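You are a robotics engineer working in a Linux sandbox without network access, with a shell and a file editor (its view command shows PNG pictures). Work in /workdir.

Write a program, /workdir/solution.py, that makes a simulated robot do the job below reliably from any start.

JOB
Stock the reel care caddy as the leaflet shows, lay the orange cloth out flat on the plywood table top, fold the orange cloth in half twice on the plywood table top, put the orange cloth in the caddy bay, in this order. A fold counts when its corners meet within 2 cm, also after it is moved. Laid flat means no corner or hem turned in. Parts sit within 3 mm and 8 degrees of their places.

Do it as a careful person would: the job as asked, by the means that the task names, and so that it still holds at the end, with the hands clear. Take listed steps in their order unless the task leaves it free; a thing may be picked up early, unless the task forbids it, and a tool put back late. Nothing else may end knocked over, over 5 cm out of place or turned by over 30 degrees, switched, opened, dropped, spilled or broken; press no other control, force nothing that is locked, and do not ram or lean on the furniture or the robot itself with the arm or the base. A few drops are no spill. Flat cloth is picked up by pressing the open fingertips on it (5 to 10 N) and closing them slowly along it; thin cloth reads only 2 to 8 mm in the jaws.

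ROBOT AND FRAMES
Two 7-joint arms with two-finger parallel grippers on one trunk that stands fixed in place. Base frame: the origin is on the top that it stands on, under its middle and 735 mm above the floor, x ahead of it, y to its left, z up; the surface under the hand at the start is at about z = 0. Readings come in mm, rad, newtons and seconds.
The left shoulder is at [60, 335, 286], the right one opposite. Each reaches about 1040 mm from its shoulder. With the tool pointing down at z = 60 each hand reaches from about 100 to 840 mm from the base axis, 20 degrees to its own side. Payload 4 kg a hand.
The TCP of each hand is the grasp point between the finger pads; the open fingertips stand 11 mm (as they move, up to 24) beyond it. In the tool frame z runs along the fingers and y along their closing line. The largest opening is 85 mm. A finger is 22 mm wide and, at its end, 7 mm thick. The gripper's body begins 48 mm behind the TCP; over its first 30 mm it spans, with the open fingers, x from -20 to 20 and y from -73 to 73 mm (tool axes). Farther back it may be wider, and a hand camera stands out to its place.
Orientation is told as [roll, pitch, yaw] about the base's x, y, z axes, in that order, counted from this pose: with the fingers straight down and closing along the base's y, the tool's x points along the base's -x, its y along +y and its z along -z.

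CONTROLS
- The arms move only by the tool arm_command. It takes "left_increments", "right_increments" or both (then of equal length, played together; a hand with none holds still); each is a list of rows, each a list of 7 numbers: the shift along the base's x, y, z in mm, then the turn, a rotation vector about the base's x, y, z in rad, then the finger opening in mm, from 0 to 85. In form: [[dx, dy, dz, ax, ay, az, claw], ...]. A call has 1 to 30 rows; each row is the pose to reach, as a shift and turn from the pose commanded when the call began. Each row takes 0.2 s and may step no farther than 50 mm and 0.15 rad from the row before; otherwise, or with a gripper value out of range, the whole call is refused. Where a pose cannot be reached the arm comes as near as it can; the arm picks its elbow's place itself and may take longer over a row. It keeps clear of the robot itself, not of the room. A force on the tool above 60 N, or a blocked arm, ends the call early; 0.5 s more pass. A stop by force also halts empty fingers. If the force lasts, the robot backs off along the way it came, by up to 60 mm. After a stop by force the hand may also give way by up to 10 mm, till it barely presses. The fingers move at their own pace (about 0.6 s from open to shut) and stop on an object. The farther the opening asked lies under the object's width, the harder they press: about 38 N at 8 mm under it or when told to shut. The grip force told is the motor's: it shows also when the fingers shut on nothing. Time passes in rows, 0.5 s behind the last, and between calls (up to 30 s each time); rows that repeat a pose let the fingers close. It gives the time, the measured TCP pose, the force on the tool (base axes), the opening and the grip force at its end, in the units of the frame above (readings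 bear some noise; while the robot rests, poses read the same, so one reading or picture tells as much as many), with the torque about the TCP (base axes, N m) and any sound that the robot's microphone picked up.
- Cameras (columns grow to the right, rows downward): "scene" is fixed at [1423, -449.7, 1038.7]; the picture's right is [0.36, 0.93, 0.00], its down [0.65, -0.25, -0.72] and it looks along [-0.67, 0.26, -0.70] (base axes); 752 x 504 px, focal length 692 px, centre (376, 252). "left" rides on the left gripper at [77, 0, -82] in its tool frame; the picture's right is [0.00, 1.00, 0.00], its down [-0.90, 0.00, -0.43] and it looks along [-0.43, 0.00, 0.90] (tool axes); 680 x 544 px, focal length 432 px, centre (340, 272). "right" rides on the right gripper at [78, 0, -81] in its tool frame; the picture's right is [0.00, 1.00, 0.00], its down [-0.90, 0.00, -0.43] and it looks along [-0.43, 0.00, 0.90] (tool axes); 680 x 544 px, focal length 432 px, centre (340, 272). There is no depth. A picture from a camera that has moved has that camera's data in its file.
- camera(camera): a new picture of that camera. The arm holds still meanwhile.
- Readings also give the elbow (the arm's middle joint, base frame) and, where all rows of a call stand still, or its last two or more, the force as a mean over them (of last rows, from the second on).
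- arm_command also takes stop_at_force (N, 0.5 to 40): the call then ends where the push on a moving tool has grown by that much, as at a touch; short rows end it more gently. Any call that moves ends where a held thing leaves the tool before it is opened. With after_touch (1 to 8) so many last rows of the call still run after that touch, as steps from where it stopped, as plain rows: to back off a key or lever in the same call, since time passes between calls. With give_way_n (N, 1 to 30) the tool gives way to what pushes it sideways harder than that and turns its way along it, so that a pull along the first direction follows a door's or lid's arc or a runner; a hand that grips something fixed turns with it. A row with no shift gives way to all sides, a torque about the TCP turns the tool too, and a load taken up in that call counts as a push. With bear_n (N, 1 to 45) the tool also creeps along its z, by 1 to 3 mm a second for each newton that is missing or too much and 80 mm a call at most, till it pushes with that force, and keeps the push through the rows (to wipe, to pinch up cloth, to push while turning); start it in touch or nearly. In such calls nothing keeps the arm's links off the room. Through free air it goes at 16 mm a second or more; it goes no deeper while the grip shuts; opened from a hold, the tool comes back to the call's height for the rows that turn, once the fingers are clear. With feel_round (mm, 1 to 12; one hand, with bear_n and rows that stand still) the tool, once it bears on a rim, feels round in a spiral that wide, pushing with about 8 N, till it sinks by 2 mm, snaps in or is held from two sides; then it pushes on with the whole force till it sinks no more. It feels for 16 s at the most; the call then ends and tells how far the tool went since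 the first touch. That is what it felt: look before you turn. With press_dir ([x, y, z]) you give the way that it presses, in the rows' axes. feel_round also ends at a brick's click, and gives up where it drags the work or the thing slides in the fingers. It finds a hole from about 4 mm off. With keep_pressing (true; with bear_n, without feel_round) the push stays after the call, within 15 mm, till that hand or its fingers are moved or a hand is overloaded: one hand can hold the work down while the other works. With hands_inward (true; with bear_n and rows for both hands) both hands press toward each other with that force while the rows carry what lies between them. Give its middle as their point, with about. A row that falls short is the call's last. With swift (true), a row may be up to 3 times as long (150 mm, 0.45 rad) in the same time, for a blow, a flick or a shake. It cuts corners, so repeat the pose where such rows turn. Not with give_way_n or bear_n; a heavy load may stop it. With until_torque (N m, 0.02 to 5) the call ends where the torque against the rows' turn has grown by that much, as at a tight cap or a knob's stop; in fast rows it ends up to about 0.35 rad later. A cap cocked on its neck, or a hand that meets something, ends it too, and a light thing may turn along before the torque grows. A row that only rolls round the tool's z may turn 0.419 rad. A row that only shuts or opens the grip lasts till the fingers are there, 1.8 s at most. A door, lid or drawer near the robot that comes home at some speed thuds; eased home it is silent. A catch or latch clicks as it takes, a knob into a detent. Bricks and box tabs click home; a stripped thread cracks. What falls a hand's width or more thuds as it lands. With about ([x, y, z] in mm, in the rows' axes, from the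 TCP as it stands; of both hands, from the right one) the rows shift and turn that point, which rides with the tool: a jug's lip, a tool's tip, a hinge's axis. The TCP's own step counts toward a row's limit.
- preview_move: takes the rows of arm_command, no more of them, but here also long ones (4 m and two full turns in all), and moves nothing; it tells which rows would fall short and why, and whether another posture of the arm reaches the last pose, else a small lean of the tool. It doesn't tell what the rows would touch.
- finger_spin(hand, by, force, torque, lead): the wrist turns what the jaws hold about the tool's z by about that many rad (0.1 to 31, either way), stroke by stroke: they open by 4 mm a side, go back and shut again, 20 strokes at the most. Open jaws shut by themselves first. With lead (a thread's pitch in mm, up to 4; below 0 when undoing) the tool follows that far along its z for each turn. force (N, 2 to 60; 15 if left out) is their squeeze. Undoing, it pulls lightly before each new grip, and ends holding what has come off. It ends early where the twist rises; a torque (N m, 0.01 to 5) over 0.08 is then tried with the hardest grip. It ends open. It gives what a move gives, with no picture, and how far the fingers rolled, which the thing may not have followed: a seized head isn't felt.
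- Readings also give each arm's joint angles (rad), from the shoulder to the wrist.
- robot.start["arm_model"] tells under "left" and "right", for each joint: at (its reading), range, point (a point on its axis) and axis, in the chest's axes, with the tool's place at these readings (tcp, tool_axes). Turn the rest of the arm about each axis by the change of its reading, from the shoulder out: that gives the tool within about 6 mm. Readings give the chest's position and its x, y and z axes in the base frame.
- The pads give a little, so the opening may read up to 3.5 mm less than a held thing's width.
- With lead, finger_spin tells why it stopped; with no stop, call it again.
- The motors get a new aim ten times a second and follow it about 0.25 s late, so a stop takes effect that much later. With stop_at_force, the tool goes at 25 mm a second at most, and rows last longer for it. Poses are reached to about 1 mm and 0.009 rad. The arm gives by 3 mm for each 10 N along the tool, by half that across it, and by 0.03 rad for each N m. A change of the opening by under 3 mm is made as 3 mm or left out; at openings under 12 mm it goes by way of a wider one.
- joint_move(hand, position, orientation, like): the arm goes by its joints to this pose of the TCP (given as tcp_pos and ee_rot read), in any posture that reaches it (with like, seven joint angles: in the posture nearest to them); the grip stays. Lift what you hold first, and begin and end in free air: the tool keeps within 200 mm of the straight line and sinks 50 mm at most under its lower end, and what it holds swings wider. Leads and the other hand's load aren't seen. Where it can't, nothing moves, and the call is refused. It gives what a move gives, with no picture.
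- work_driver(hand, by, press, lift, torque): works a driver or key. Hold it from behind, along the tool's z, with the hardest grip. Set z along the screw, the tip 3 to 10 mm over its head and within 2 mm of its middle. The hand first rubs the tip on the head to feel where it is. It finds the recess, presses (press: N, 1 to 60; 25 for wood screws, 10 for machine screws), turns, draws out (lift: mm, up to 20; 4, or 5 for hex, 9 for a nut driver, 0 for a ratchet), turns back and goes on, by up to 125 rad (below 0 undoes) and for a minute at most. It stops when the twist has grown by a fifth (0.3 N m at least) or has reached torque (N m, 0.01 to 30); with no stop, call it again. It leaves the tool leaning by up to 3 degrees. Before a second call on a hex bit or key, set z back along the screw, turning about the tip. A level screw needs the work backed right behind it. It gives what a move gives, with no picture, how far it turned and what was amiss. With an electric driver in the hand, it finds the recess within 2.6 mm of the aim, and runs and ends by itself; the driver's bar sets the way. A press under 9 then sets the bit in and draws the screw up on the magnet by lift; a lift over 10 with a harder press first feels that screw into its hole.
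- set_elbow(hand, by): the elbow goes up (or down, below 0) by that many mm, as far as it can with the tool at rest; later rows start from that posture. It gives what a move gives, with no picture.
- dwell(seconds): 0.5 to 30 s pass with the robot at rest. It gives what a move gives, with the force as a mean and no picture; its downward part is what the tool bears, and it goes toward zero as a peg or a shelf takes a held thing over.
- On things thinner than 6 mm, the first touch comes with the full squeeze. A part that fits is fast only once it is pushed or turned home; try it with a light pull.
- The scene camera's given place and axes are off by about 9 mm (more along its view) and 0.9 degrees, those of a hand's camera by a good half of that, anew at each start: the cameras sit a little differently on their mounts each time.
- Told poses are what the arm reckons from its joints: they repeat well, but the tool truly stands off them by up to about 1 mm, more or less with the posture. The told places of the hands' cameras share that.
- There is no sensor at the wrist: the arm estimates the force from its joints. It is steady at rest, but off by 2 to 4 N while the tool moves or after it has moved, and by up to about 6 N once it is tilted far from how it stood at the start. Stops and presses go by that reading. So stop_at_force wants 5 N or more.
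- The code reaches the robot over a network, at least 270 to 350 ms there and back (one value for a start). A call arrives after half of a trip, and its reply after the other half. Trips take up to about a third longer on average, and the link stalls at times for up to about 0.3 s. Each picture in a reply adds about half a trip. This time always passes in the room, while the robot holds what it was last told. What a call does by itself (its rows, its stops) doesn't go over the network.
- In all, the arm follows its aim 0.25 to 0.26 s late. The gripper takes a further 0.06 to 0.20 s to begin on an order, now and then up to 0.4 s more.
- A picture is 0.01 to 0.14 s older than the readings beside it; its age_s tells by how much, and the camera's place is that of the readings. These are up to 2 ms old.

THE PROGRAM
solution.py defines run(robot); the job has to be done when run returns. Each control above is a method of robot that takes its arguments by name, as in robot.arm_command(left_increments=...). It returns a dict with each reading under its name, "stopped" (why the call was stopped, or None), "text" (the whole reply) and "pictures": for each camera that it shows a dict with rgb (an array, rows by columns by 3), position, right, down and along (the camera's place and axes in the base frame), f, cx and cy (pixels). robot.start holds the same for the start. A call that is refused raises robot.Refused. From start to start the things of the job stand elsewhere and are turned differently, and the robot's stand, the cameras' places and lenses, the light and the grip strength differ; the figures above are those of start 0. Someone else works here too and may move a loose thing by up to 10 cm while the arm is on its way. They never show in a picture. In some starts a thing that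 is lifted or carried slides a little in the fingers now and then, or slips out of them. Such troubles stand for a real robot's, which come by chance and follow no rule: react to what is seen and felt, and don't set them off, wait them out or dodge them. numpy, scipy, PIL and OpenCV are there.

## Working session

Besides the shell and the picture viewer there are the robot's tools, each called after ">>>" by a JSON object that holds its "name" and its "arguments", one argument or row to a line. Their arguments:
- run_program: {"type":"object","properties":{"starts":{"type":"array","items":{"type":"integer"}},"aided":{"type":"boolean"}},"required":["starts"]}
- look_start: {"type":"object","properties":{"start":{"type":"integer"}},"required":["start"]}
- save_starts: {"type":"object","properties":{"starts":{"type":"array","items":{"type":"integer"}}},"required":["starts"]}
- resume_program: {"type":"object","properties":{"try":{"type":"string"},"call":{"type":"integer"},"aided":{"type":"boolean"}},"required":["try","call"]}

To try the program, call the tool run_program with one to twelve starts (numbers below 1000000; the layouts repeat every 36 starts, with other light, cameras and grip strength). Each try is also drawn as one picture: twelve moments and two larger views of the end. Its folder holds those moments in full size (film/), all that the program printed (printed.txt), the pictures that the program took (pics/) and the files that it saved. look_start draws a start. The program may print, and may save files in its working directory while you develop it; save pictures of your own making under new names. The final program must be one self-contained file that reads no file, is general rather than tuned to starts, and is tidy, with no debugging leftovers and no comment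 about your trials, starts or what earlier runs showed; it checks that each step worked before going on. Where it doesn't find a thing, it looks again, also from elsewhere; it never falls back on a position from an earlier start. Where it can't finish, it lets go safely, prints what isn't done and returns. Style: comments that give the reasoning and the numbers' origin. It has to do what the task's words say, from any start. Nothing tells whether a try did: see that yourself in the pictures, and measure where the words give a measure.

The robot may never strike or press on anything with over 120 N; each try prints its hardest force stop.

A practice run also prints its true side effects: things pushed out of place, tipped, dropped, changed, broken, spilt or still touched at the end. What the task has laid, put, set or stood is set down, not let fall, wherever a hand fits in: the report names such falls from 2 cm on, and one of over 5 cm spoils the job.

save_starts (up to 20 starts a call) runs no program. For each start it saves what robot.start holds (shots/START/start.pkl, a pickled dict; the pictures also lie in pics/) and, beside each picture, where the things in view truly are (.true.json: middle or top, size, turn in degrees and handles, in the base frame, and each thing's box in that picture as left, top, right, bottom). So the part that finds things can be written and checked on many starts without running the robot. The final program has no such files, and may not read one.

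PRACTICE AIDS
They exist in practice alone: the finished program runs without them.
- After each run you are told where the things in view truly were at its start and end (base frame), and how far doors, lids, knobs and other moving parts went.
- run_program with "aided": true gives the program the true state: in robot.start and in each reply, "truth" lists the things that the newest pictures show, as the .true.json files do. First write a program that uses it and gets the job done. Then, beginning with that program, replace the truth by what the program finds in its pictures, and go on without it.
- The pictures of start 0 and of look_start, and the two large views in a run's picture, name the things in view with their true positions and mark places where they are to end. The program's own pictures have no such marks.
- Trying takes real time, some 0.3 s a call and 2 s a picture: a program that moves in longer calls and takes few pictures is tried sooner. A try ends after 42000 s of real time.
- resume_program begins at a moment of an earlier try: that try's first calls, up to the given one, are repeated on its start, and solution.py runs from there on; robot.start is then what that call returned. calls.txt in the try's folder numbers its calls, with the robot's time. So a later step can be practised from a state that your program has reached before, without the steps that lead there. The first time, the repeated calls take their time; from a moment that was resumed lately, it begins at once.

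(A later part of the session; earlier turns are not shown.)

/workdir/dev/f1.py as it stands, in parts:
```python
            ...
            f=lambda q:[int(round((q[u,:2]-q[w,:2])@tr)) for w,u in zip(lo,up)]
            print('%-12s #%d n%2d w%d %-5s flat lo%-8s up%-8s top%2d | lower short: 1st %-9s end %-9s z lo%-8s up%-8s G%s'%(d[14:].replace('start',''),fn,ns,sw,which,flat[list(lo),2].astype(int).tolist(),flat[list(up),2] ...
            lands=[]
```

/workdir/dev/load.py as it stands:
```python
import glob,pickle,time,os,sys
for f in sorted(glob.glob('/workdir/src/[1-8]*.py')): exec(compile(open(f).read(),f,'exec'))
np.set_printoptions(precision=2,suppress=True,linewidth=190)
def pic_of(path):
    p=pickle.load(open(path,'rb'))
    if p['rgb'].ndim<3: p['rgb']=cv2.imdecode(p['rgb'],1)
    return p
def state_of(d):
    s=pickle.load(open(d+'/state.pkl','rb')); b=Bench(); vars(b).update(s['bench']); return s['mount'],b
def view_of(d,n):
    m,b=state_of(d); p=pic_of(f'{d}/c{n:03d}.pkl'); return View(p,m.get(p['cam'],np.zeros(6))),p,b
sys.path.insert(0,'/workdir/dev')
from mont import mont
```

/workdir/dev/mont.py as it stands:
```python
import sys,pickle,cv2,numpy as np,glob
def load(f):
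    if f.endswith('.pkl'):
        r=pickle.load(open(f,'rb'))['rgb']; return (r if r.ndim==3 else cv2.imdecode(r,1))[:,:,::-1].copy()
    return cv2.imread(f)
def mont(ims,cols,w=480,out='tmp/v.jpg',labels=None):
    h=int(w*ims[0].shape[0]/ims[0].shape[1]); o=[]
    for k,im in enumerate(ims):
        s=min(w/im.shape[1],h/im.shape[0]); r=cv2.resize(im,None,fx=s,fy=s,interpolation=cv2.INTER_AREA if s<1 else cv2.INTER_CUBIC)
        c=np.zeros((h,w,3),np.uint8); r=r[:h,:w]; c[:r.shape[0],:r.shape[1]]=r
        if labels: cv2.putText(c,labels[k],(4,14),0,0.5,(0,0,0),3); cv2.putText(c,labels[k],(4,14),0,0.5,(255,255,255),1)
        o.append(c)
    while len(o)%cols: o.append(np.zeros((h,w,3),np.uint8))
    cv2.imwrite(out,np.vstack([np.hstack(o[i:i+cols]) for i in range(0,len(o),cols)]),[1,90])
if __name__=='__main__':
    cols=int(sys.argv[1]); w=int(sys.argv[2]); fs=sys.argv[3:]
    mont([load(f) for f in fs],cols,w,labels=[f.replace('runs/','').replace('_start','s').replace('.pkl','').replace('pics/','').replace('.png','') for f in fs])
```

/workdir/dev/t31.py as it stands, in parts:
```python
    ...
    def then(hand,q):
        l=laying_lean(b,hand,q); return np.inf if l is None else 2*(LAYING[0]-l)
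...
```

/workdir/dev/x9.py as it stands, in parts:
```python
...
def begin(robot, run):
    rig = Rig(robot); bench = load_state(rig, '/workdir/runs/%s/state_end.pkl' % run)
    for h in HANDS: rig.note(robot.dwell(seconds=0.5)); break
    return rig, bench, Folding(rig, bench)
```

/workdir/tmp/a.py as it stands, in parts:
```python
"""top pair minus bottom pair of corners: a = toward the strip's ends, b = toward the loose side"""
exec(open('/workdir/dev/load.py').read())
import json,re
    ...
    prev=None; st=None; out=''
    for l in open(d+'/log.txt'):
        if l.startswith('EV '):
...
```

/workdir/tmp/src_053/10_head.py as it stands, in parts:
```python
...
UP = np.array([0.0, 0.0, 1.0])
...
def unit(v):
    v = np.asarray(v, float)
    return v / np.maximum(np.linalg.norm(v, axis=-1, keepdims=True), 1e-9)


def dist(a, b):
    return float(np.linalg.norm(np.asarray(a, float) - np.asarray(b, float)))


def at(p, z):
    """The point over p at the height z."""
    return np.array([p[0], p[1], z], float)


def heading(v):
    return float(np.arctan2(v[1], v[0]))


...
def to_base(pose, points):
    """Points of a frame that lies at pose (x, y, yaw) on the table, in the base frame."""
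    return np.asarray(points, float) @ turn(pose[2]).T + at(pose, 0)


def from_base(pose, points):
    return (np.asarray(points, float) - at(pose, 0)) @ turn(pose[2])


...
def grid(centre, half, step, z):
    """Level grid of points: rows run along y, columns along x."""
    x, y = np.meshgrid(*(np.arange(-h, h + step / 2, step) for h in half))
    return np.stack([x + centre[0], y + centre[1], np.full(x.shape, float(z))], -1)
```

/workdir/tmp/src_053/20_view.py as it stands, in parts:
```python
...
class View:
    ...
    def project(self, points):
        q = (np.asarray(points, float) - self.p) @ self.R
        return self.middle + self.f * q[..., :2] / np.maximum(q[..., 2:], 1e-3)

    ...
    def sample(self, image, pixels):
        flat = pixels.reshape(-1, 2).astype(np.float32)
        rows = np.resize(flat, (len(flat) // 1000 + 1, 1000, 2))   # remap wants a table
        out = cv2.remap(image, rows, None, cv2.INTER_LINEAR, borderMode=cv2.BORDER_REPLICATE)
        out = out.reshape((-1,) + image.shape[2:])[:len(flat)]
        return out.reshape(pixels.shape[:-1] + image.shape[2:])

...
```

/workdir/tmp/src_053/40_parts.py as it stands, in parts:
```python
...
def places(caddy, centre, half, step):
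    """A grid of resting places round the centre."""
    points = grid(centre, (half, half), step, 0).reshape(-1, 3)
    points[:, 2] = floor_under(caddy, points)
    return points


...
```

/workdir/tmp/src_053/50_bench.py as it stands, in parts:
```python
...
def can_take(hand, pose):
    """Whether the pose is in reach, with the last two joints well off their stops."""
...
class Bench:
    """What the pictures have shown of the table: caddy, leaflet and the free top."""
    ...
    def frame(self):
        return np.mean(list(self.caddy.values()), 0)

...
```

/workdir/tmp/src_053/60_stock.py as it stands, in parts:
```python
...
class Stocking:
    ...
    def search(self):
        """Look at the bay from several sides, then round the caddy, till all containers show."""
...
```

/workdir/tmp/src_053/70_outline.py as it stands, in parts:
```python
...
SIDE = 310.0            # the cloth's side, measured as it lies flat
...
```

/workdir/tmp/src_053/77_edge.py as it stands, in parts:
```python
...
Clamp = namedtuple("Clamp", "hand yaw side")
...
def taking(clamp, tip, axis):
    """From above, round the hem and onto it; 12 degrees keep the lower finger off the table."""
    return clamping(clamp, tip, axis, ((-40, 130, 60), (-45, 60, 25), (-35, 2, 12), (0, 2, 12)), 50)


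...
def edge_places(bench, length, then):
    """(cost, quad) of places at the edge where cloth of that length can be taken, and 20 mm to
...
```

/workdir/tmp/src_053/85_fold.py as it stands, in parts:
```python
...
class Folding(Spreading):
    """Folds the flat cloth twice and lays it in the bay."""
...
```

View /workdir/start0/pics/000_scene.png

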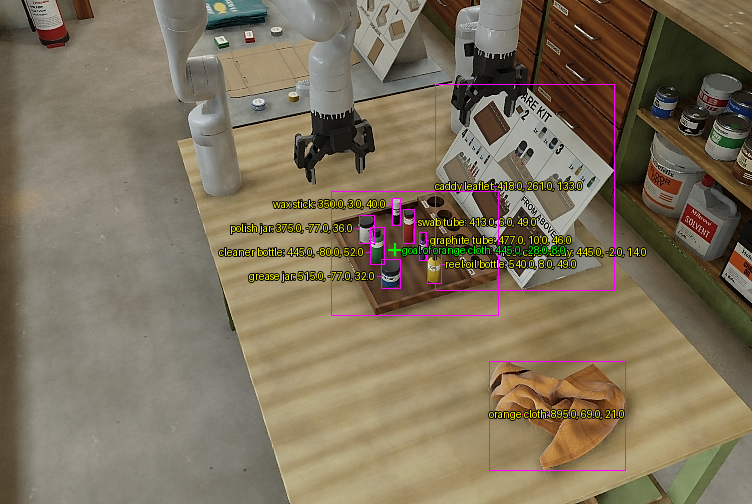

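```bash
cd /workdir; cat src/50_bench.py | sed -n 1,40p; sed -n 66,260p src/50_bench.py
```

```text
# --------------------------------------------------------------------------- the bench

# The hand as balls in the tool frame (x, y, z, radius): knuckles, body, camera, wrist.
HAND_BALLS = np.array([[0, 0, -8, 16], [0, 38, -50, 28], [0, -38, -50, 28], [-12, 0, -100, 45],
                       [75, 0, -97, 32], [55, 22, -152, 35], [55, -22, -152, 35],
                       [0, 0, -160, 48], [0, 0, -230, 52], [0, 0, -310, 66]], float)
UPPER_ARM, FOREARM = 421.0, 314.0
LEAFLET_WIDTH, LEAFLET_HEIGHT, LEAFLET_SLOPE = 420.0, 265.0, np.radians(60)
TALLEST = 95.0          # top of the tallest container in the caddy
WALLS = np.array([at(-CADDY_HALF, 0), at(CADDY_HALF, RACK_Z)])
RACK = np.array([[HOLE_U[0] - 20, HOLE_V - 20, 0], [HOLE_U[-1] + 8, HOLE_V + 20, TALLEST]])
CELL = 5.0
BEND = 1.93             # of the wrist; its joint allows 2.04
TWIST = 2.65            # of the camera from the far side; the last joint allows 3.05


def forearm_of(hand, wrist):
    """From the wrist to the elbow, with the elbow up."""
    span, along = min(dist(wrist, SHOULDER[hand]), LONGEST), unit(wrist - SHOULDER[hand])
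    back = (span ** 2 + FOREARM ** 2 - UPPER_ARM ** 2) / (2 * span)
    return unit(UP - along * along[2]) * np.sqrt(max(FOREARM ** 2 - back ** 2, 0)) - along * back


def wrist_bend(hand, pose):
    return np.arccos(np.clip(-unit(forearm_of(hand, wrist_of(pose))) @ axes_of(pose)[:, 2], -1, 1))


def twist(hand, pose):
    return abs(wrap(pose[3] - heading(outward(hand, pose))))


def can_take(hand, pose):
    """Whether the pose is in reach, with the last two joints well off their stops."""
    wrist = wrist_of(pose)
    return bool(SHORTEST <= dist(wrist, SHOULDER[hand]) <= LONGEST + 1
                and np.hypot(*(wrist - SHOULDER[hand])[:2]) > 160
                and np.hypot(*wrist[:2]) > 150                         # off the trunk
                and wrist_bend(hand, pose) < BEND and twist(hand, pose) < TWIST)


    shoulder, wrist = SHOULDER[hand], wrist_of(pose)
    swing = unit(wrist - shoulder) * np.clip(1.8 - 2.5 * wrist_bend(hand, pose), 0.45, 1.5)
    upper, shares = wrist + forearm_of(hand, wrist) - shoulder, np.array([[0.0], [0.2], [0.4], [0.6]])
    elbows = [shoulder + cv2.Rodrigues(side * swing)[0] @ upper for side in (-1, 1)]
    return np.vstack([elbow + shares * (end - elbow) for elbow in elbows for end in (shoulder, wrist)])


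def gap_between(poses):
    """The least distance between the two arms at these poses."""
    def whole_arm(hand):
        centres, radii = arm_balls(hand, poses[hand])
        upper = centres[-1] + np.outer([0.2, 0.4, 0.6, 0.8, 1], SHOULDER[hand] - centres[-1])
        return np.vstack([centres, upper]), np.append(radii, [65.0] * 5)

    (a, ra), (b, rb) = map(whole_arm, HANDS)
    return (np.linalg.norm(a[:, None] - b, axis=2) - ra[:, None] - rb).min()


def outside_box(points, low, high):
    return np.linalg.norm(np.maximum(np.maximum(low - points, points - high), 0), axis=-1)


class Bench:
    """What the pictures have shown of the table: caddy, leaflet and the free top."""

    def __init__(self):
        self.caddy = {}       # by hand: each arm's reckoning is about 1 mm off the other's
        self.white = {}       # by hand: the labels' colour in that camera
        self.cells = grid((500, -100), (750, 850), CELL, 0)
        self.top = np.zeros(self.cells.shape[:2], bool)
        self.room = None      # distance of each cell from the border of the free top
        self.leaflet = None   # its two ends in u and its foot in v
        self.edge = None      # a point on the table's edge in front of the bay, and the way in

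    def frame(self):
        return np.mean(list(self.caddy.values()), 0)

    def behind_the_rack(self, hand):
        """Whether that arm has to reach past the leaflet."""
        return from_base(self.frame(), SHOULDER[hand])[1] > 0

    def add_view(self, hand, view):
        """Plywood and cloth are warmer than the labels; the floor and the leaflet are not."""
        pixels = view.project(self.cells)
        tones = cv2.GaussianBlur(view.sample(view.tones(self.white[hand]), pixels), (0, 0), 1)
        warm = (tones[..., 0] + tones[..., 1] > 0.13) & (tones[..., 2] > -1.3) & view.sees(pixels)
        warm = cv2.morphologyEx(warm.astype(np.uint8), cv2.MORPH_OPEN, np.ones((5, 5), np.uint8))
        labels = cv2.connectedComponents(warm, connectivity=4)[1]
        self.top |= (labels == np.bincount(labels[warm > 0], minlength=1).argmax()) & (warm > 0)
        self.map_room()
        self.find_edge(hand, view)

    def map_room(self):
        local = from_base(self.frame(), self.cells)[..., :2]
        caddy = (np.abs(local) < CADDY_HALF).all(-1)
        free = binary_fill_holes(self.top | caddy) & ~caddy
        self.room = CELL * (distance_transform_edt(free) - distance_transform_edt(~free))
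        # The leaflet is what covers the top behind the rack; its ends are sought from outside.
        def first_covered(u, v):
            line = np.column_stack(np.broadcast_arrays(u, v, 0))
            return line[(self.room_at(to_base(self.frame(), line)) < 0).argmax()]

        foot = min(first_covered(u, np.arange(150, 400, CELL))[1] for u in (-80, -40, 0, 40))
        # Its brown drawings can pass for the top, so this is done at several depths.
        first, last = (side * max(abs(first_covered(side * np.arange(400, 0, -CELL), foot + depth)[0])
                                  for depth in (60, 100, 140)) for side in (-1, 1))
        # Where the top beside it wasn't seen, its width tells the end. It may stand a little askew.
        first, last = (max(first, min(last, LEAFLET_WIDTH / 2) - LEAFLET_WIDTH - 15),
                       min(last, max(first, -LEAFLET_WIDTH / 2) + LEAFLET_WIDTH + 55))
        self.leaflet = first, last, foot - 15
        self.room = np.minimum(self.room, outside_box(local, (first, foot), (last, foot + 200)) - CELL / 2)

    def find_edge(self, hand, view):
        """Fit a line to the table's edge in front of the bay, if the view shows enough of it."""
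        rays = to_base(self.frame(), grid((200, -400), (400, 200), 1, 0).transpose(1, 0, 2)[::10])
        pixels = view.project(rays)
        seen, warm = view.sees(pixels), view.sample(view.tones(self.white[hand]), pixels)[..., :2].sum(-1)
        table = warm[seen & (self.room_at(rays) > 20)]
        if len(table) < 1000:
            return
        # The edge is the steepest rise from the floor to the plywood, where no cloth lies on it.
        plywood = np.percentile(table, 20)
        rise = gaussian_filter1d(np.minimum(warm, plywood), 2, axis=1, order=1)
        rise *= ~maximum_filter1d(~seen | (warm > plywood + 0.4), 25, axis=1)
        marks = rays[np.arange(len(rays)), rise.argmax(1)][rise.max(1) > 0.02]
        lines = [np.abs(np.cross(marks - a, unit(b - a))[:, 2]) < 1.5
                 for a, b in itertools.combinations(marks[::2], 2)]
        if lines and max(map(np.sum, lines)) > 14:
            middle, along, _ = fit_line(marks[max(lines, key=np.sum)])
            if along @ toward(self.frame()[2]) > 0.8:
                self.edge = middle, np.cross(UP, along)

    def overhang(self, points):
        return (self.edge[0] - points) @ self.edge[1]

    def shift_caddy(self, hand, pose):
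        change = pose - self.caddy[hand]
        self.caddy = {hand: old + change for hand, old in self.caddy.items()}

    def check_caddy(self, hand, view):
        """Correct the caddy's pose by a few mm from a close view; False if it isn't there."""
        share, pose, _ = fit_rack(view, self.caddy[hand])
        if share > 0.1:
            self.shift_caddy(hand, pose)
        return share > 0.1

    def follow_caddy(self, hand, view, least=0.4):
        """Find the caddy anew in a view from above: it stands loose, and someone may move it."""
        for half, spread in ((180, 0.05), (300, 0.6)):
            share, pose, _ = refind_rack(view, self.caddy[hand], half, spread)
            if share > least:
                self.shift_caddy(hand, pose)
                self.map_room()
                return True
        return False

    def room_at(self, points):
        """How far these points lie inside the free top; below zero outside it."""
        index = (np.asarray(points)[..., 1::-1] - self.cells[0, 0, 1::-1]) / CELL
        room = map_coordinates(self.room, index.reshape(-1, 2).T, order=1, mode="nearest")
        return room.reshape(index.shape[:-1])

    def cloth_room(self, points):
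        """The same for the cloth, which also keeps off the robot's feet."""
        feet = [np.linalg.norm((points - foot)[..., :2], axis=-1) for foot in SHOULDER.values()]
        return np.minimum.reduce([self.room_at(points), points[..., 0] - 120, *np.subtract(feet, 130)])

    def sliding_room(self, points):
        """The same for cloth that may jut over the front edge."""
        return self.cloth_room(points + np.maximum(self.overhang(points) + 90, 0)[..., None] * self.edge[1])

    def over_tall_things(self, points):
        """Whether cloth that hangs at these points would brush the rack or the leaflet."""
        local = from_base(self.frame(), points) * [1, 1, 0]
        first, last, foot = self.leaflet
        return min(outside_box(local, *box).min()
                   for box in (RACK, ([first, foot, 0], [last, foot + 250, 0]))) < 5

    def clearance(self, hand, pose, tallest_in_bay=0.0):
        """How far the arm keeps off the caddy, what stands in it and the leaflet."""
        (centres, radii), swung = arm_balls(hand, pose), swung_arm(hand, pose)
        local = from_base(self.frame(), np.vstack([centres, swung]))
        radii = np.append(radii, [46.0] * len(swung))
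        u, v, z = local.T
        first, last, foot = self.leaflet or (-400, 400, CADDY_HALF[1])
        face = (foot - v) * np.sin(LEAFLET_SLOPE) + z * np.cos(LEAFLET_SLOPE)
        aside = np.maximum(first - u, u - last)
        front = np.maximum(face, z - LEAFLET_HEIGHT)
        leaflet = np.where((aside > 0) & (front > 0), np.hypot(aside, front),
                           np.maximum(aside, front))
        walls = outside_box(local, WALLS[0], at(WALLS[1], max(RACK_Z, tallest_in_bay)))
        return (np.minimum.reduce([leaflet, walls, outside_box(local, *RACK)]) - radii).min()


def route(bench, hand, start, goal, lowest):
    """Up, across and down to the goal, crossing no lower than lowest and clear of the bench."""
    for z in np.arange(lowest, 451, 30):
        ends = [reaching(hand, changed(pose, z=max(pose[2], z))) for pose in (start, goal)]
        ends[0][3] = ends[1][3] + wrap(ends[0][3] - ends[1][3])
        if all(bench.clearance(hand, pose, TALLEST) > 15 for pose in np.linspace(*ends, 12)[1:-1]):
            break
    return [changed(ends[0], opening=start[6]), ends[1], goal]


def travel(rig, bench, hand, goal, lowest=130.0):
    return rig.go(hand, *route(bench, hand, rig.pose(hand), goal, lowest))


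def travel_both(rig, bench, goals, afresh=False):
    """Bring both empty hands to their goals: at once, in turn, or with one parked meanwhile."""
    def ways(plan):
        now = {hand: rig.pose(hand) for hand in HANDS}
        for stage in plan:
            yield {hand: unwound(hand, [now[hand], *(route(bench, hand, now[hand], stage[hand], 130)
                                                     if hand in stage else [now[hand]] * 3)])
                   for hand in HANDS}
            now.update(stage)

    def gap(plan):
        return min(gap_between({hand: way[k] + t * (way[k + 1] - way[k]) for hand, way in stage.items()})
                   for stage in ways(plan) for k in range(3) for t in (0.2, 0.4, 0.6, 0.8))

    for hand in HANDS:   # all plans count on raised elbows
        rig.raise_elbow(hand)
    in_turn = [[{hand: goals[hand]} for hand in order] for order in (HANDS, HANDS[::-1])]
    plans = [[goals], *in_turn, *([{hand: parking(hand) for hand in plan[1]}, *plan] for plan in in_turn)]
    for stage in list(ways(next((plan for plan in plans if gap(plan) > 5), max(plans[1:], key=gap)))):
        moving = {hand: way[1:] for hand, way in stage.items() if np.ptp(way, axis=0).max() > 0.01}
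        if moving:
            rig.move(moving)
    if all(dist(rig.pose(hand)[:3], goals[hand][:3]) < 10 for hand in HANDS):
        return True
    if afresh:
        return False
    unwind_both(rig)   # a joint has met its stop, or one arm the other
```

```bash
cd /workdir; cat > dev/g6.py <<'E'
"""flat heights by final role (top, held inner, far inner, bottom) against the result"""
exec(open('/workdir/dev/load.py').read())
import json
rows=[]
for g in sys.argv[1:]:
  for d in sorted(glob.glob('runs/'+g)):
    prev=None; st=None
    for l in open(d+'/log.txt'):
        if l.startswith('EV '):
            e=json.loads(l[3:])
            if e['kind']=='look':
                before,prev=prev,e
                if e.get('own') and e['open']>0.9: flat=np.array(e['own'])
            if e['kind']=='folded' and e.get('own'):
                o=np.array(e['own'])
                if e['L']>200:
                    st=1; o1=o; p=1 if dist(o[0],o[1])<dist(o[0],o[3]) else 3; A,B=[0,4-p],[p,2]; lo=A if o[A,2].sum()<=o[B,2].sum() else B
                    g1=sorted([int(dist(o[0,:2],o[p,:2])),int(dist(o[2,:2],o[4-p,:2]))]); continue
                q=np.array([at(p,0) for p in prev['quad']]); k=np.linalg.norm(q-o.mean(0),axis=1).argmin(); e1,e2=unit(q[k]-q[k-1]),unit(q[k]-q[(k+1)%4])
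                if st==1:
                    ob=np.array(before['own']); moved=np.linalg.norm(o-ob,axis=1); top=np.argsort(moved)[2:]; bot=np.argsort(moved)[:2]
                    order=[*sorted(top,key=lambda i:i not in lo),*sorted(bot,key=lambda i:i in lo)]
                    w=unit((o-ob)[top].mean(0)); a,b=(e1,e2) if e1@w>e2@w else (e2,e1); hand=np.cross(a,b)[2]; st=2
                    rows.append([d[5:].replace('start',''),flat[order,2].astype(int),g1,o[order,2].astype(int),None])
                elif st==2:
                    a,b=(e1,e2) if np.cross(e1,e2)[2]*hand>0 else (e2,e1); st=3
                    P=(o[order]-o[order[3]])@np.column_stack([a,b,UP])+np.outer([1,1,0,0],[3,7-3.5*('053' in d),0])*(d[5:8]<'055')
                    rows[-1][4]=(int(np.linalg.norm(P[:,None]-P,axis=2).max()),P[:3].round().astype(int).tolist())
for r in sorted(rows,key=lambda r:max(r[1][:2])): print('%-7s flat %-14s f1xy %-9s f2z %-14s bay %s'%(r[0],r[1],r[2],r[3],str(r[4]).replace(', ',',')))
E
python3 dev/g6.py '04[56]_*' '05[123]_*'; grep -h "NOTE slid" runs/05[123]*/log.txt | python3 -c "
import sys,re,numpy as np
for l in sys.stdin:
    m=re.search(r'(\[\[.*\]\]), np.float64\((.*?)\)',l)
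    if m:
        q=np.array(eval(m[1])); L=np.linalg.norm(q[1]-q[2])
        if L>200 and np.linalg.norm(q[1]-q[0])<200 and abs(float(m[2]))>0.3: print(m[2],end=' ')
"; grep -h '"landed"' runs/05[123]*/log.txt | python3 -c "
import sys,json
print([(int(e['lane'][0]),int(e['lane'][1]),int(e['lane'][2]*57.3)) for e in [json.loads(l[3:]) for l in sys.stdin][::2]])"
```

```text
046_8   flat [1 1 1 4]      f1xy [9, 17]   f2z [ 6 13  2  1]  bay (17,[[4,14,7],[9,2,11],[-4,5,0]])
051_0   flat [1 1 1 6]      f1xy [1, 19]   f2z [13 11  3  1]  bay None
051_10  flat [1 1 1 3]      f1xy [2, 4]    f2z [5 4 2 1]      bay (5,[[0,0,5],[0,1,3],[3,0,2]])
051_24  flat [ 1  1 15  2]  f1xy [11, 17]  f2z [14 14 14  1]  bay (26,[[-18,-10,17],[5,-7,11],[-11,-9,16]])
051_3   flat [ 1  1 12  1]  f1xy [3, 13]   f2z [11 10  8  1]  bay (12,[[-1,-4,11],[3,-1,10],[-8,-4,9]])
051_31  flat [ 1  1 15  4]  f1xy [6, 10]   f2z [8 6 5 1]      bay (18,[[4,0,8],[15,1,6],[-3,1,7]])
053_14  flat [1 1 1 1]      f1xy [7, 7]    f2z [6 4 3 2]      bay (13,[[-3,-2,6],[9,-1,2],[-4,-1,2]])
053_21  flat [ 1  1  1 12]  f1xy [7, 8]    f2z [10 11  3  1]  bay (12,[[8,-1,10],[3,4,11],[7,0,5]])
051_15  flat [3 1 2 8]      f1xy [8, 37]   f2z [10  9  4  1]  bay None
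052_19  flat [ 3  2 11  4]  f1xy [7, 64]   f2z [ 4 20  2  4]  bay (83,[[-5,6,1],[-9,4,5],[-79,-29,-2]])
053_16  flat [ 3  1  1 13]  f1xy [5, 10]   f2z [5 3 3 1]      bay (17,[[-2,15,6],[-1,17,4],[0,12,3]])
046_1   flat [4 1 1 1]      f1xy [38, 45]  f2z [7 8 2 1]      bay (56,[[20,10,4],[24,6,4],[-20,-30,1]])
052_28  flat [ 5  1 12  1]  f1xy [8, 13]   f2z [14 13  9  1]  bay (16,[[-8,1,14],[6,-1,10],[-7,-2,10]])
052_15  flat [4 6 1 1]      f1xy [4, 5]    f2z [10  3  3  1]  bay (16,[[-4,-10,13],[7,-7,5],[0,-1,3]])
053_1   flat [6 1 1 1]      f1xy [28, 31]  f2z [26  6  1  1]  bay (96,[[70,59,14],[82,51,1],[74,55,0]])
053_20  flat [3 7 4 1]      f1xy [2, 11]   f2z [9 2 3 1]      bay (13,[[4,-10,8],[4,2,3],[4,-1,1]])
053_33  flat [7 1 1 1]      f1xy [5, 10]   f2z [19  5  4  3]  bay (18,[[-5,-6,17],[0,1,3],[-9,2,1]])
051_13  flat [8 3 6 1]      f1xy [2, 4]    f2z [12  6  4  1]  bay (10,[[-1,0,10],[7,2,5],[-1,-2,3]])
051_17  flat [8 7 1 1]      f1xy [6, 20]   f2z [15  3  3  1]  bay (29,[[-20,18,11],[-10,3,2],[-4,-4,1]])
053_8   flat [ 1  9 18  3]  f1xy [13, 21]  f2z [12  6  9  1]  bay (20,[[-6,-17,11],[3,-4,6],[-13,-3,12]])
045_6   flat [ 1 11 10  1]  f1xy [9, 39]   f2z [16 11  6  2]  bay (14,[[0,-2,7],[-5,6,5],[2,-7,3]])
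051_15  flat [11  1  1  2]  f1xy [2, 5]    f2z [18  7  3  1]  bay (21,[[-9,-7,18],[4,0,7],[-3,0,4]])
052_9   flat [ 4 13  9  2]  f1xy [6, 15]   f2z [14  9 10  1]  bay (197,[[-140,-139,16],[-1,-8,4],[-4,-2,10]])
053_12  flat [ 1 14  4 15]  f1xy [7, 8]    f2z [14  4  6  1]  bay (48,[[7,-1,7],[-24,-37,3],[5,1,7]])
051_2   flat [15 10  1  2]  f1xy [3, 6]    f2z [17  3  3  1]  bay (15,[[2,-5,15],[4,1,2],[2,-8,1]])
053_7   flat [13 16  1  1]  f1xy [7, 45]   f2z [29 10  3  3]  bay (51,[[0,-2,31],[7,3,4],[-34,-28,2]])
053_18  flat [21  1  1  1]  f1xy [6, 6]    f2z [24  4  2  1]  bay (28,[[-14,-2,25],[-2,4,6],[-7,2,3]])
051_9   flat [ 9 26  9  1]  f1xy [4, 10]   f2z [20  5 11  8]  bay (21,[[18,-1,12],[17,-9,-3],[20,-1,4]])
-0.51 1.04 1.03 -1.06 1.05 1.04 1.04 -0.52 1.04 -0.51 -1.57 -0.53 [(730, -130, -90), (790, -130, -60), (770, -170, -75), (510, -390, -15), (510, -390, -15), (770, -210, -75), (770, -190, -30), (690, -170, -75), (790, -170, -75), (710, -150, -90), (470, -490, -15), (770, -170, -75), (770, -130, -60), (770, -130, -60), (510, -390, -15), (490, -410, -15), (790, -30, -90), (790, -110, -90), (770, -150, -60), (790, -50, -90), (510, -390, -15), (790, -30, -90), (810, -50, -90), (790, -50, -90), (790, -130, -60), (810, -70, -90), (790, -30, -90), (490, -490, -45), (790, -50, -90), (790, -50, -90), (790, -170, -75), (770, -130, -60), (790, -90, -90), (770, -130, -60)]
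```

```bash
cd /workdir; sed -i "s/print('%-12s #%d n%2d w%d %-5s flat/print('%4d,%4d tr%4d '%(ln[0],ln[1],np.degrees(np.arctan2(tr[1],tr[0])))+'%-7s #%d n%2d w%d %-5s flat/" dev/f1.py; python3 dev/f1.py | grep " 05" | sed 's/flat lo.*| lower short://;s/ z lo.* G/ G/' | sort -k5,5 | awk '{print}' | sort -t'#' -k2.12,2.17 | cut -c1-110
cat > tmp/a.py <<'E'
exec(open('/workdir/dev/load.py').read())
s=pickle.load(open('runs/053_start18/state_end.pkl','rb')); b=Bench(); vars(b).update(s['bench'])
class R: pass
t=time.time(); F=Folding(R(),b); print(time.time()-t)
seen={}
for k,(c,l) in enumerate(F.fold_lanes.all):
    key=(round(np.degrees(l.heading)),round(np.degrees(heading(l.trail))))
    if key not in seen: seen[key]=1; print(key,l.middle[:2],round(c,1),round(F.fold_lanes.then(k),1))
print([(round(c,1),q[:2].mean(0)[:2].round().tolist()) for c,q in F.places[folding_over]])
E
python3 tmp/a.py
```

```text
 470,-490 tr-105 051_31  #267 n 6 w1 held   1st [-1, -1]  end [-1, 0]   G[7, 19]
 510,-390 tr-104 051_15  #378 n 7 w1 held   1st [6, 1]    end [0, 0]    G[3, 6]
 510,-390 tr-105 052_15  #266 n 5 w0 held   1st [0, 0]    end [1, 0]    G[5, 8]
 690,-170 tr  14 051_24  #342 n12 w1 held   1st [2, -5]   end [0, -5]   G[11, 24]
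 710,-150 tr   0 051_3   #310 n 7 w1 held   1st [5, -5]   end [3, -6]   G[3, 20]
 730,-130 tr   1 051_0   #241 n 3 w0 held   1st [1, 1]    end [1, -2]   G[3, 19]
 770,-130 tr  26 052_0   #330 n10 w1 held   1st [1, 1]    end [-7, 1]   G[20, 19]
 770,-130 tr  28 053_8   #370 n10 w2 held   1st [17, -5]  end [11, -7]  G[14, 29]
 770,-150 tr  28 052_28  #469 n12 w3 held   1st [-2, -1]  end [-2, -2]  G[19, 8]
 770,-170 tr  13 051_9   #332 n12 w0 held   1st [-11, 2]  end [-9, 3]   G[24, 6]
 770,-170 tr  15 051_13  #306 n10 w0 held   1st [-2, 1]   end [-1, 0]   G[8, 6]
 770,-190 tr  61 051_2   #208 n 4 w0 held   1st [-3, -2]  end [-1, -3]  G[16, 4]
 790, -50 tr 177 053_4   #221 n 4 w0 held   1st [-10, -11] end [-11, -10] G[41, 13]
 790, -90 tr-173 053_7   #423 n12 w0 held   1st [-7, -1]  end [-7, -4]  G[18, 45]
 790,-170 tr  14 053_4   #381 n 9 w0 held   1st [17, 3]   end [15, -1]  G[25, 4]
 790,-170 tr  20 051_28  #327 n11 w0 held   1st [4, 24]   end [4, 21]   G[12, 25]
 810, -50 tr-178 053_14  #191 n 2 w0 held   1st [2, 0]    end [2, 1]    G[7, 7]
 810, -70 tr-177 053_20  #271 n 6 w0 held   1st [16, 2]   end [11, 0]   G[12, 5]
 770,-130 tr  30 053_7   #285 n 7 w1 side   1st [15, -2]  end [10, -2]  G[28, 6]
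 770,-210 tr  12 051_17  #181 n 2 w0 side   1st [26, 1]   end [20, -6]  G[24, 6]
 790, -30 tr 179 052_22  #261 n 6 w0 side   1st [-29, 12] end [-28, 10] G[37, 28]
 790, -50 tr-179 052_9   #384 n12 w0 side   1st [12, 14]  end [8, 1]    G[17, 12]
 790,-110 tr 178 052_28  #220 n 2 w1 side   1st [7, -31]  end [7, -30]  G[34, 36]
 790,-130 tr  30 051_10  #205 n 3 w0 side   1st [-2, 0]   end [3, -1]   G[4, 3]
 490,-410 tr-105 052_19  #404 n11 w0 trail  1st [65, 1]   end [64, 0]   G[64, 7]
 490,-490 tr  44 053_33  #236 n 3 w0 trail  1st [3, 23]   end [3, 2]    G[10, 5]
 510,-390 tr-103 051_15  #205 n 3 w0 trail  1st [31, 7]   end [35, 6]   G[37, 9]
 510,-390 tr-104 053_1   #185 n 2 w0 trail  1st [32, 32]  end [29, 32]  G[28, 31]
 770,-130 tr  28 052_13  #310 n 6 w0 trail  1st [5, 13]   end [2, 17]   G[23, 46]
 790, -30 tr 178 053_21  #229 n 4 w0 trail  1st [3, 11]   end [1, 5]    G[7, 8]
 790, -30 tr 179 053_12  #268 n 6 w0 trail  1st [10, 3]   end [-1, 6]   G[15, 9]
 790, -50 tr 176 053_4   #267 n 5 w0 trail  1st [14, 92]  end [5, 62]   G[5, 64]
 790, -50 tr 178 053_16  #202 n 3 w0 trail  1st [4, 9]    end [4, 10]   G[5, 11]
 790,-130 tr  31 053_18  #194 n 2 w1 trail  1st [4, -1]   end [4, -1]   G[6, 6]
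0.8488905429840088
(-30, 60) [790. -50.] 2.5 2.2
(-60, 30) [ 770. -130.] 2.5 2.1
(-45, 45) [ 770. -210.] 2.7 2.1
(-75, 15) [ 770. -170.] 2.7 2.2
(-150, -60) [790. -50.] 2.9 2.3
(-15, 75) [790. -30.] 3.1 2.4
(-90, 0) [ 830. -190.] 3.6 2.8
(-165, -75) [790. -90.] 3.6 2.5
(0, 90) [ 390. -330.] 4.2 13.1
(-135, -45) [810. -10.] 4.9 2.3
(0, -90) [ 390. -190.] 5.1 12.6
(15, -75) [ 790. -110.] 5.1 2.6
(-180, -90) [ 790. -130.] 5.1 2.9
(-195, 75) [790. -10.] 6.7 2.3
(-15, -105) [ 790. -170.] 7.3 3.4
(15, 105) [810. -10.] 7.9 2.1
(-90, -180) [790. -30.] 8.1 1.5
(-180, 90) [790. -50.] 8.2 2.2
(-195, -105) [ 790. -170.] 8.8 3.4
(-105, 165) [ 790. -130.] 9.3 1.5
(-165, 105) [810. -10.] 9.5 2.1
(-150, 120) [830.  50.] 9.8 2.0
(-120, 150) [ 730. -210.] 9.8 1.3
(-75, -165) [830. -50.] 9.8 1.7
(-135, 135) [850. 110.] 10.4 2.0
(-60, -150) [850. -90.] 10.6 1.8
(-45, -135) [ 890. -130.] 13.6 2.5
[(np.float64(0.8), [674.0, -417.0]), (np.float64(0.8), [694.0, -417.0]), (np.float64(1.4), [714.0, -417.0]), (np.float64(1.4), [734.0, -417.0]), (np.float64(2.2), [754.0, -417.0]), (np.float64(2.2), [774.0, -417.0])]
```

```bash
cd /workdir; cp runs/053_start18/state_end.pkl runs/054_start18/state.pkl; cat > tmp/a.py <<'E'
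exec(open('/workdir/dev/load.py').read())
from scipy.ndimage import gaussian_filter
def relief(views, cells, win=5):
    levels=np.arange(-4.0,41); points=cells+np.multiply.outer(levels,UP)[:,None,None]
    a,b=(v.sample(v.grey-cv2.GaussianBlur(v.grey,(0,0),3),v.project(points)) for v in views)
    aa,ab,bb=(gaussian_filter(x,(0,win,win)) for x in (a*a,a*b,b*b))
    match=ab/np.sqrt(aa*bb+1e-12)
    return levels[match.argmax(0)],match.max(0)
ims=[]
d='runs/054_start18'
for pair,ks,win in (((6,8),(0,1,2,3),4),((10,12),(1,),3),((39,41),(1,),3),((53,55),(1,),3)):
    vs=[view_of(d,n) for n in pair]; o=np.array([x for x in vs[0][1]['truth'] if x['name']=='orange cloth'][0]['own_corners']); vs=[v[0] for v in vs]
    print([v.p.round() for v in vs])
    for k in ks:
        cells=to_base([*o[k,:2],heading(o.mean(0)-o[k])-np.pi/4],grid((20,20),(40,40),1,0)); t=time.time(); z,m=relief(vs,cells,win)
        print(pair,k,o[k,2],time.time()-t,[z[20+i,20+i] for i in (0,3,6,10,15,20,30,40)],[round(float(m[20+i,20+i]),2) for i in (0,3,6,10,15,20,30,40)])
        rgb=vs[0].sample(vs[0].rgb,vs[0].project(cells+z[...,None]*UP))[...,::-1]
        col=cv2.applyColorMap(((z+4)*5.6).astype(np.uint8),cv2.COLORMAP_TURBO); col[m<0.6]//=3
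        ims.append(cv2.resize(np.vstack([rgb,col]),None,fx=2.7,fy=2.7,interpolation=0))
cv2.imwrite('tmp/v.jpg',np.hstack(ims))
E
python3 tmp/a.py | sed 's/np.float64//g'
```

```text
[array([717., -96., 522.]), array([ 748., -180.,  522.])]
(6, 8) 0 1.0 0.057921648025512695 [(-1.0), (-1.0), (0.0), (0.0), (0.0), (1.0), (0.0), (2.0)] [0.95, 0.95, 0.93, 0.89, 0.9, 0.87, 0.6, 0.67]
(6, 8) 1 21.0 0.042937517166137695 [(15.0), (15.0), (15.0), (22.0), (2.0), (3.0), (3.0), (5.0)] [0.98, 0.97, 0.95, 0.86, 0.84, 0.62, 0.62, 0.9]
(6, 8) 2 1.0 0.04270601272583008 [(1.0), (1.0), (1.0), (2.0), (3.0), (8.0), (7.0), (2.0)] [0.98, 0.98, 0.98, 0.95, 0.85, 0.73, 0.74, 0.72]
(6, 8) 3 1.0 0.04343271255493164 [(-2.0), (-1.0), (0.0), (1.0), (2.0), (4.0), (7.0), (4.0)] [0.92, 0.94, 0.94, 0.94, 0.92, 0.84, 0.58, 0.67]
[array([ 641., -197.,  224.]), array([ 655., -256.,  224.])]
(10, 12) 1 21.0 0.036200761795043945 [(20.0), (20.0), (6.0), (3.0), (3.0), (2.0), (4.0), (8.0)] [0.8, 0.71, 0.62, 0.51, 0.58, 0.5, 0.52, 0.64]
[array([ 643., -197.,  223.]), array([ 656., -255.,  223.])]
(39, 41) 1 21.0 0.034485578536987305 [(19.0), (19.0), (5.0), (5.0), (2.0), (3.0), (4.0), (8.0)] [0.91, 0.83, 0.7, 0.68, 0.75, 0.69, 0.62, 0.75]
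[array([ 642., -197.,  223.]), array([ 656., -256.,  224.])]
(53, 55) 1 21.0 0.03558778762817383 [(19.0), (18.0), (5.0), (3.0), (2.0), (2.0), (2.0), (7.0)] [0.9, 0.86, 0.67, 0.61, 0.73, 0.62, 0.47, 0.72]
```

View /workdir/tmp/v.jpg

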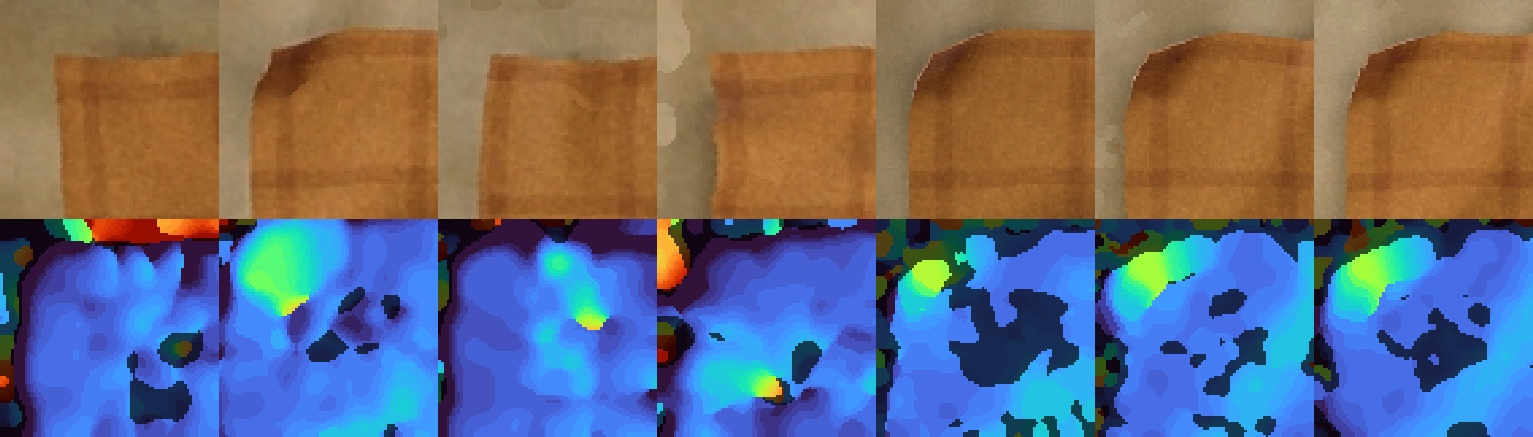

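```bash
cd /workdir; cp -r src tmp/src_054; grep -h "NOTE edge (" runs/05[23]*/log.txt | cut -d']' -f1 | cut -d'[' -f2 | tr '\n' '|'; echo; cat > tmp/a.py <<'E'
exec(open('/workdir/dev/load.py').read())
for r in ('053_start18','053_start5','053_start1','053_start33'):
    s=pickle.load(open('runs/%s/state_end.pkl'%r,'rb')); b=Bench(); vars(b).update(s['bench'])
    for L,then in ((SIDE,folding_over),(SIDE/2,into_bay)):
        P=edge_places(b,L,then); print(r,L,[(round(float(c),1),int(from_base(b.frame(),q[:2].mean(0))[0])) for c,q in P])
    m,inw=b.edge; ok=[]
    for u in range(-400,500,20):
        tip=to_base(b.frame(),(u,-402,0)); ok+=[u]*any(all(can_take('right',p) for p in taking(Clamp('right',0,s),tip,inw)) for s in (-1,1))
    print('  yaw 0 reach',ok)
E
python3 tmp/a.py; cat dev/sub.py; cat dev/dry2.py; wc -l dev/mock.py
```

```text
14.48, 13.27|15.4 , 14.64|16.44, 12.08|11.42, 15.63|17.  , 24.13|10.99, 14.73|11.  , 15.95|17.75, 14.34|13.18, 19.97|10.67, 16.87|12.47, 13.04|11.78, 15.2 |15.05, 19.73|17.4 , 10.01|16.63, 15.78|12.94, 12.72|14.25, 16.15|15.48, 11.48|12.28, 16.72|15.28, 13.12|13.95, 17.84|14.71, 13.59|14.71, 17.76|12.48, 14.39|26.6 ,  1.44|17.78, 13.56|19.25, 13.26|27.26,  7.4 |20.79,  7.47|
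053_start18 310.0 [(0.8, 235), (0.8, 255), (1.4, 275), (1.4, 295), (2.2, 315), (2.2, 335)]
053_start18 155.0 [(0.3, -144), (0.3, -124), (0.1, -104), (0.1, -84), (0.1, -64), (0.1, -44), (0.1, -24), (0.1, -4), (0.1, 15), (0.1, 35), (0.1, 55), (0.3, 75), (0.4, 95), (0.4, 115), (0.4, 135), (0.4, 155), (0.4, 175), (0.6, 195), (0.8, 215), (0.8, 235), (0.8, 255), (1.5, 275), (1.5, 295), (2.3, 315), (2.3, 335)]
  yaw 0 reach [-400, -380, -360, -340, -320, -300, -280, -260, -240, -220, -200, -180, -160, -140, -120, -100, -80, -60, -40, -20, 0, 20, 40, 60, 80, 100]
053_start5 310.0 [(0.7, 243), (0.8, 263), (0.8, 283), (1.4, 303), (1.4, 323), (1.4, 343), (2.2, 363), (2.2, 383)]
053_start5 155.0 [(0.0, -116), (0.0, -96), (0.0, -76), (0.0, -56), (0.0, -36), (0.0, -16), (0.0, 3), (0.1, 23), (0.1, 43), (0.1, 63), (0.1, 83), (0.2, 103), (0.4, 123), (0.4, 143), (0.4, 163), (0.4, 183), (0.4, 203), (0.5, 223), (0.7, 243), (0.8, 263), (0.8, 283), (1.5, 303), (1.5, 323), (1.5, 343), (2.3, 363), (2.3, 383)]
  yaw 0 reach [-400, -380, -360, -340, -320, -300, -280, -260, -240, -220, -200, -180, -160, -140, -120, -100, -80, -60, -40, -20, 0, 20, 40, 60, 80, 100, 120, 140, 160]
053_start1 310.0 [(0.0, 251), (0.0, 271), (0.0, 291), (0.0, 311), (0.0, 331), (0.0, 351), (0.1, 371), (0.1, 391), (0.1, 411), (0.1, 431), (0.2, 451), (0.4, 471), (0.4, 491), (0.4, 511)]
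053_start1 155.0 [(0.0, 211), (0.0, 231), (0.0, 251), (0.0, 271), (0.0, 291), (0.0, 311), (0.0, 331), (0.0, 351), (0.1, 371), (0.1, 391), (0.1, 411), (0.1, 431), (0.2, 451), (0.4, 471), (0.4, 491), (0.4, 511)]
  yaw 0 reach [-400, -380, -360, -340, -320, -300, -280, -260, -240, -220, -200, -180, -160, -140, -120, -100, -80, -60, -40, -20, 0, 20, 40, 60, 80, 100, 120, 140, 160, 180, 200, 220, 240, 260, 280, 300, 320, 340, 360, 380, 400, 420, 440, 460, 480]
053_start33 310.0 [(0.7, 235), (0.7, 255), (0.6, 275), (0.7, 295), (0.8, 315), (0.8, 335), (0.8, 355), (0.8, 375), (0.9, 395), (1.0, 415), (1.1, 435), (1.2, 455), (1.3, 475), (1.4, 495), (1.4, 515)]
053_start33 155.0 [(1.0, 195), (1.2, 215), (1.5, 235), (1.6, 255), (1.8, 275), (1.9, 295), (2.2, 315), (2.3, 335), (2.4, 355), (2.6, 375), (2.7, 395), (2.9, 415), (3.1, 435)]
  yaw 0 reach [-400, -380, -360, -340, -320, -300, -280, -260, -240, -220, -200, -180, -160, -140, -120, -100, -80, -60, -40, -20, 0, 20, 40, 60, 80, 100, 120, 140, 160, 180, 200, 220, 240, 260]
def sub(path, a, b, n=1):
    path='/workdir/src/'+path if '/' not in path else path
    s=open(path).read(); assert s.count(a)>=1,(path,a); assert n==0 or s.count(a)==n,(a,s.count(a)); open(path,'w').write(s.replace(a,b))
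"""dry2.py start...: the cloth pipeline against a mock robot and a kinematic cloth"""
exec(open('/workdir/dev/mock.py').read())
exec(open('/workdir/dev/maps.py').read().split('\n',1)[1])
exec(open('/workdir/src/90_run.py').read())
_rep=Mock.rep
def rep(s):
    r=_rep(s)
    for h in HANDS: r[h+'_elbow']=[0,0,900]; r[h+'_joint angles']=[0]*7; r[h+'_gripper_width']=max(s.w[h],4.5)
    return r
Mock.rep=rep
G={}
def draw(q,c): poly(G['b'],G['im'],q,c,1)
def timed(owner,name):
    f=owner[name] if isinstance(owner,dict) else getattr(owner,name)
    def g(*a,**k):
        t=time.process_time(); c=G['m'].clock; r=f(*a,**k); print('  %s cpu %.1f sim %.0f'%(name,time.process_time()-t,G['m'].clock-c), '-> None' if r is None and name[0]!='_' else ''); return r
    owner.__setitem__(name,g) if isinstance(owner,dict) else setattr(owner,name,g)
def view_of_(self,spot,height,short=0.2):
    hand=nearer_hand(spot)
    for height in range(height,601,40):
        pose=overlook(hand,spot,height,short)
        if pose is not None and self.bench.clearance(hand,pose)>15 and self.alone(hand,pose): return None
    print('!! no view of',spot)
Handling.view_of=view_of_
def look(self,height=560):
    ol=polygon(np.array([at(p,2) for p in G['q']])); self.spot=ol.centre; self.view_of(self.spot,height); return ol
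Handling.look=look
_ti=Outline.turned_in
def ti(self):
    r=_ti(self)
    if r==[] and G['spreads']<int(os.environ.get('N',1)): return [(self.quad()[0],unit(self.centre-self.quad()[0]),24)]
    return r
Outline.turned_in=ti
rng=np.random.default_rng(int(os.environ.get('SEED',0)))
def jitter(q,mm,rad): c=q.mean(0); return (q-c)@turn(rng.normal(0,rad)).T+c+at(rng.normal(0,mm,2),0)
_lay=Spreading.lay
def lay(self,hold,way,lane):
    _lay(self,hold,way,lane); G['spreads']+=1; q=laid_quad(lane,SPREAD)
    if self.doubled: q[:2]+=lane.trail*45
    G['q']=jitter(q,6,0.04); draw(G['q'],(0,140,255)); print('  laid',lane,self.doubled, 'lead %.2f awk %.1f'%(hold.lead(lane),hold.awkwardness(lane,SPREAD)))
Spreading.lay=lay
_fp=fold_plan
def fold_plan(*a):
    G['plan']=r=_fp(*a); return r
_pinch=Handling.pinch
def pinch(self,poses,kind=Hold):
    r=_pinch(self,poses,kind); print('  pinch',list(poses.values()))
    if kind is RidgeHold: lane=G['plan'][1]; G['q']=jitter(laid_quad(lane,FOLD),3,0.02); draw(G['q'],(0,160,0)); print('  fold lane',lane)
    return r
Handling.pinch=pinch
_slide=Handling.slide
def slide(self,jobs):
    r=_slide(self,jobs)
    if r: G['q']=jitter(r[0],2.5,0.03); draw(G['q'],(255,0,255)); print('  slid to',r[0].mean(0),'turn %.2f'%r[1])
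    return r
Handling.slide=slide
_sp=slide_plan
def slide_plan(b,jobs):
    r=_sp(b,jobs)
    if r: cv2.polylines(G['im'],[np.array([px(b,p[:3]) for p in r[1]])],False,(255,0,255),1); print('  slide',r[0],len(r[1]),'lean %.2f'%max(np.hypot(*p[4:6]) for p in r[1]))
    return r
_bf=Folding.by_the_faces
def bf(self,quads,then,th):
    r=_bf(self,quads,then,th); q=G['q']
    if r:
        G['q']=rectangle(q[:2].mean(0)+axis_of(q)*SIDE/2,axis_of(q),SIDE/2,SIDE/2) if then is folding_over else to_base(self.bench.frame(),rectangle(at(BAY_MIDDLE-[77,0],0),toward(0),155,155)); draw(G['q'],(255,0,0))
    return r
Folding.by_the_faces=bf
_te=Folding.to_the_edge
def te(self,*a):
    r=_te(self,*a)
    if r: print('  clamp',r[1],'take',r[2][-1],'end',r[3][-1],'loose',self.loose); cv2.polylines(G['im'],[np.array([px(self.bench,p[:3]) for p in r[2]+r[3]+r[4]])],False,(0,0,0),1)
    return r
Folding.to_the_edge=te
_mv=Rig.move
def mv(self,ways,*a,**k):
    for h,w in ways.items():
        for q in w:
            if not can_take(h,q) and os.environ.get('V'): print('!! cannot take',h,q,sys._getframe(1).f_code.co_name,sys._getframe(2).f_code.co_name)
    return _mv(self,ways,*a,**k)
Rig.move=mv
for o,n in ((Folding,'__init__'),(Spreading,'spread_plans'),(Spreading,'drag'),(Spreading,'tidy'),(Folding,'first_fold'),(Folding,'second_fold'),(Folding,'stow'),(globals(),'fold_places'),(globals(),'fold_plan'),(globals(),'edge_places')): timed(o,n)
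Rig.raise_elbow=lambda *a:None
PATIENCE=900; ims=[]
for s in sys.argv[1:]:
    d='runs/009_start'+s; mount,b=state_of(d); b.edge=None; print('==',s,b.frame())
    b.edge=to_base(b.frame(),(200,-400,0)),toward(b.frame()[2]+np.pi/2)
    G.update(spreads=0,b=b,im=canvas(b),m=Mock()); rig=Rig(G['m'])
    t=[x for x in pic_of(sorted(glob.glob(d+'/c*.pkl'))[-1])['truth'] if x['name']=='orange cloth']
    c=to_base(b.frame(),(370,-60,0)); G['q']=jitter(rectangle(c-toward(0)*110,toward(0),220,270),30,1.0); draw(G['q'],(80,80,80))
    steps=list(STEPS)
    try: put_cloth_away(rig,b,steps)
    except Trouble as e: print('TROUBLE',e)
    print('steps left',steps,'clock %.0f'%G['m'].clock,'calls',G['m'].n); ims.append(G['im'])
show(ims)
26 dev/mock.py
```

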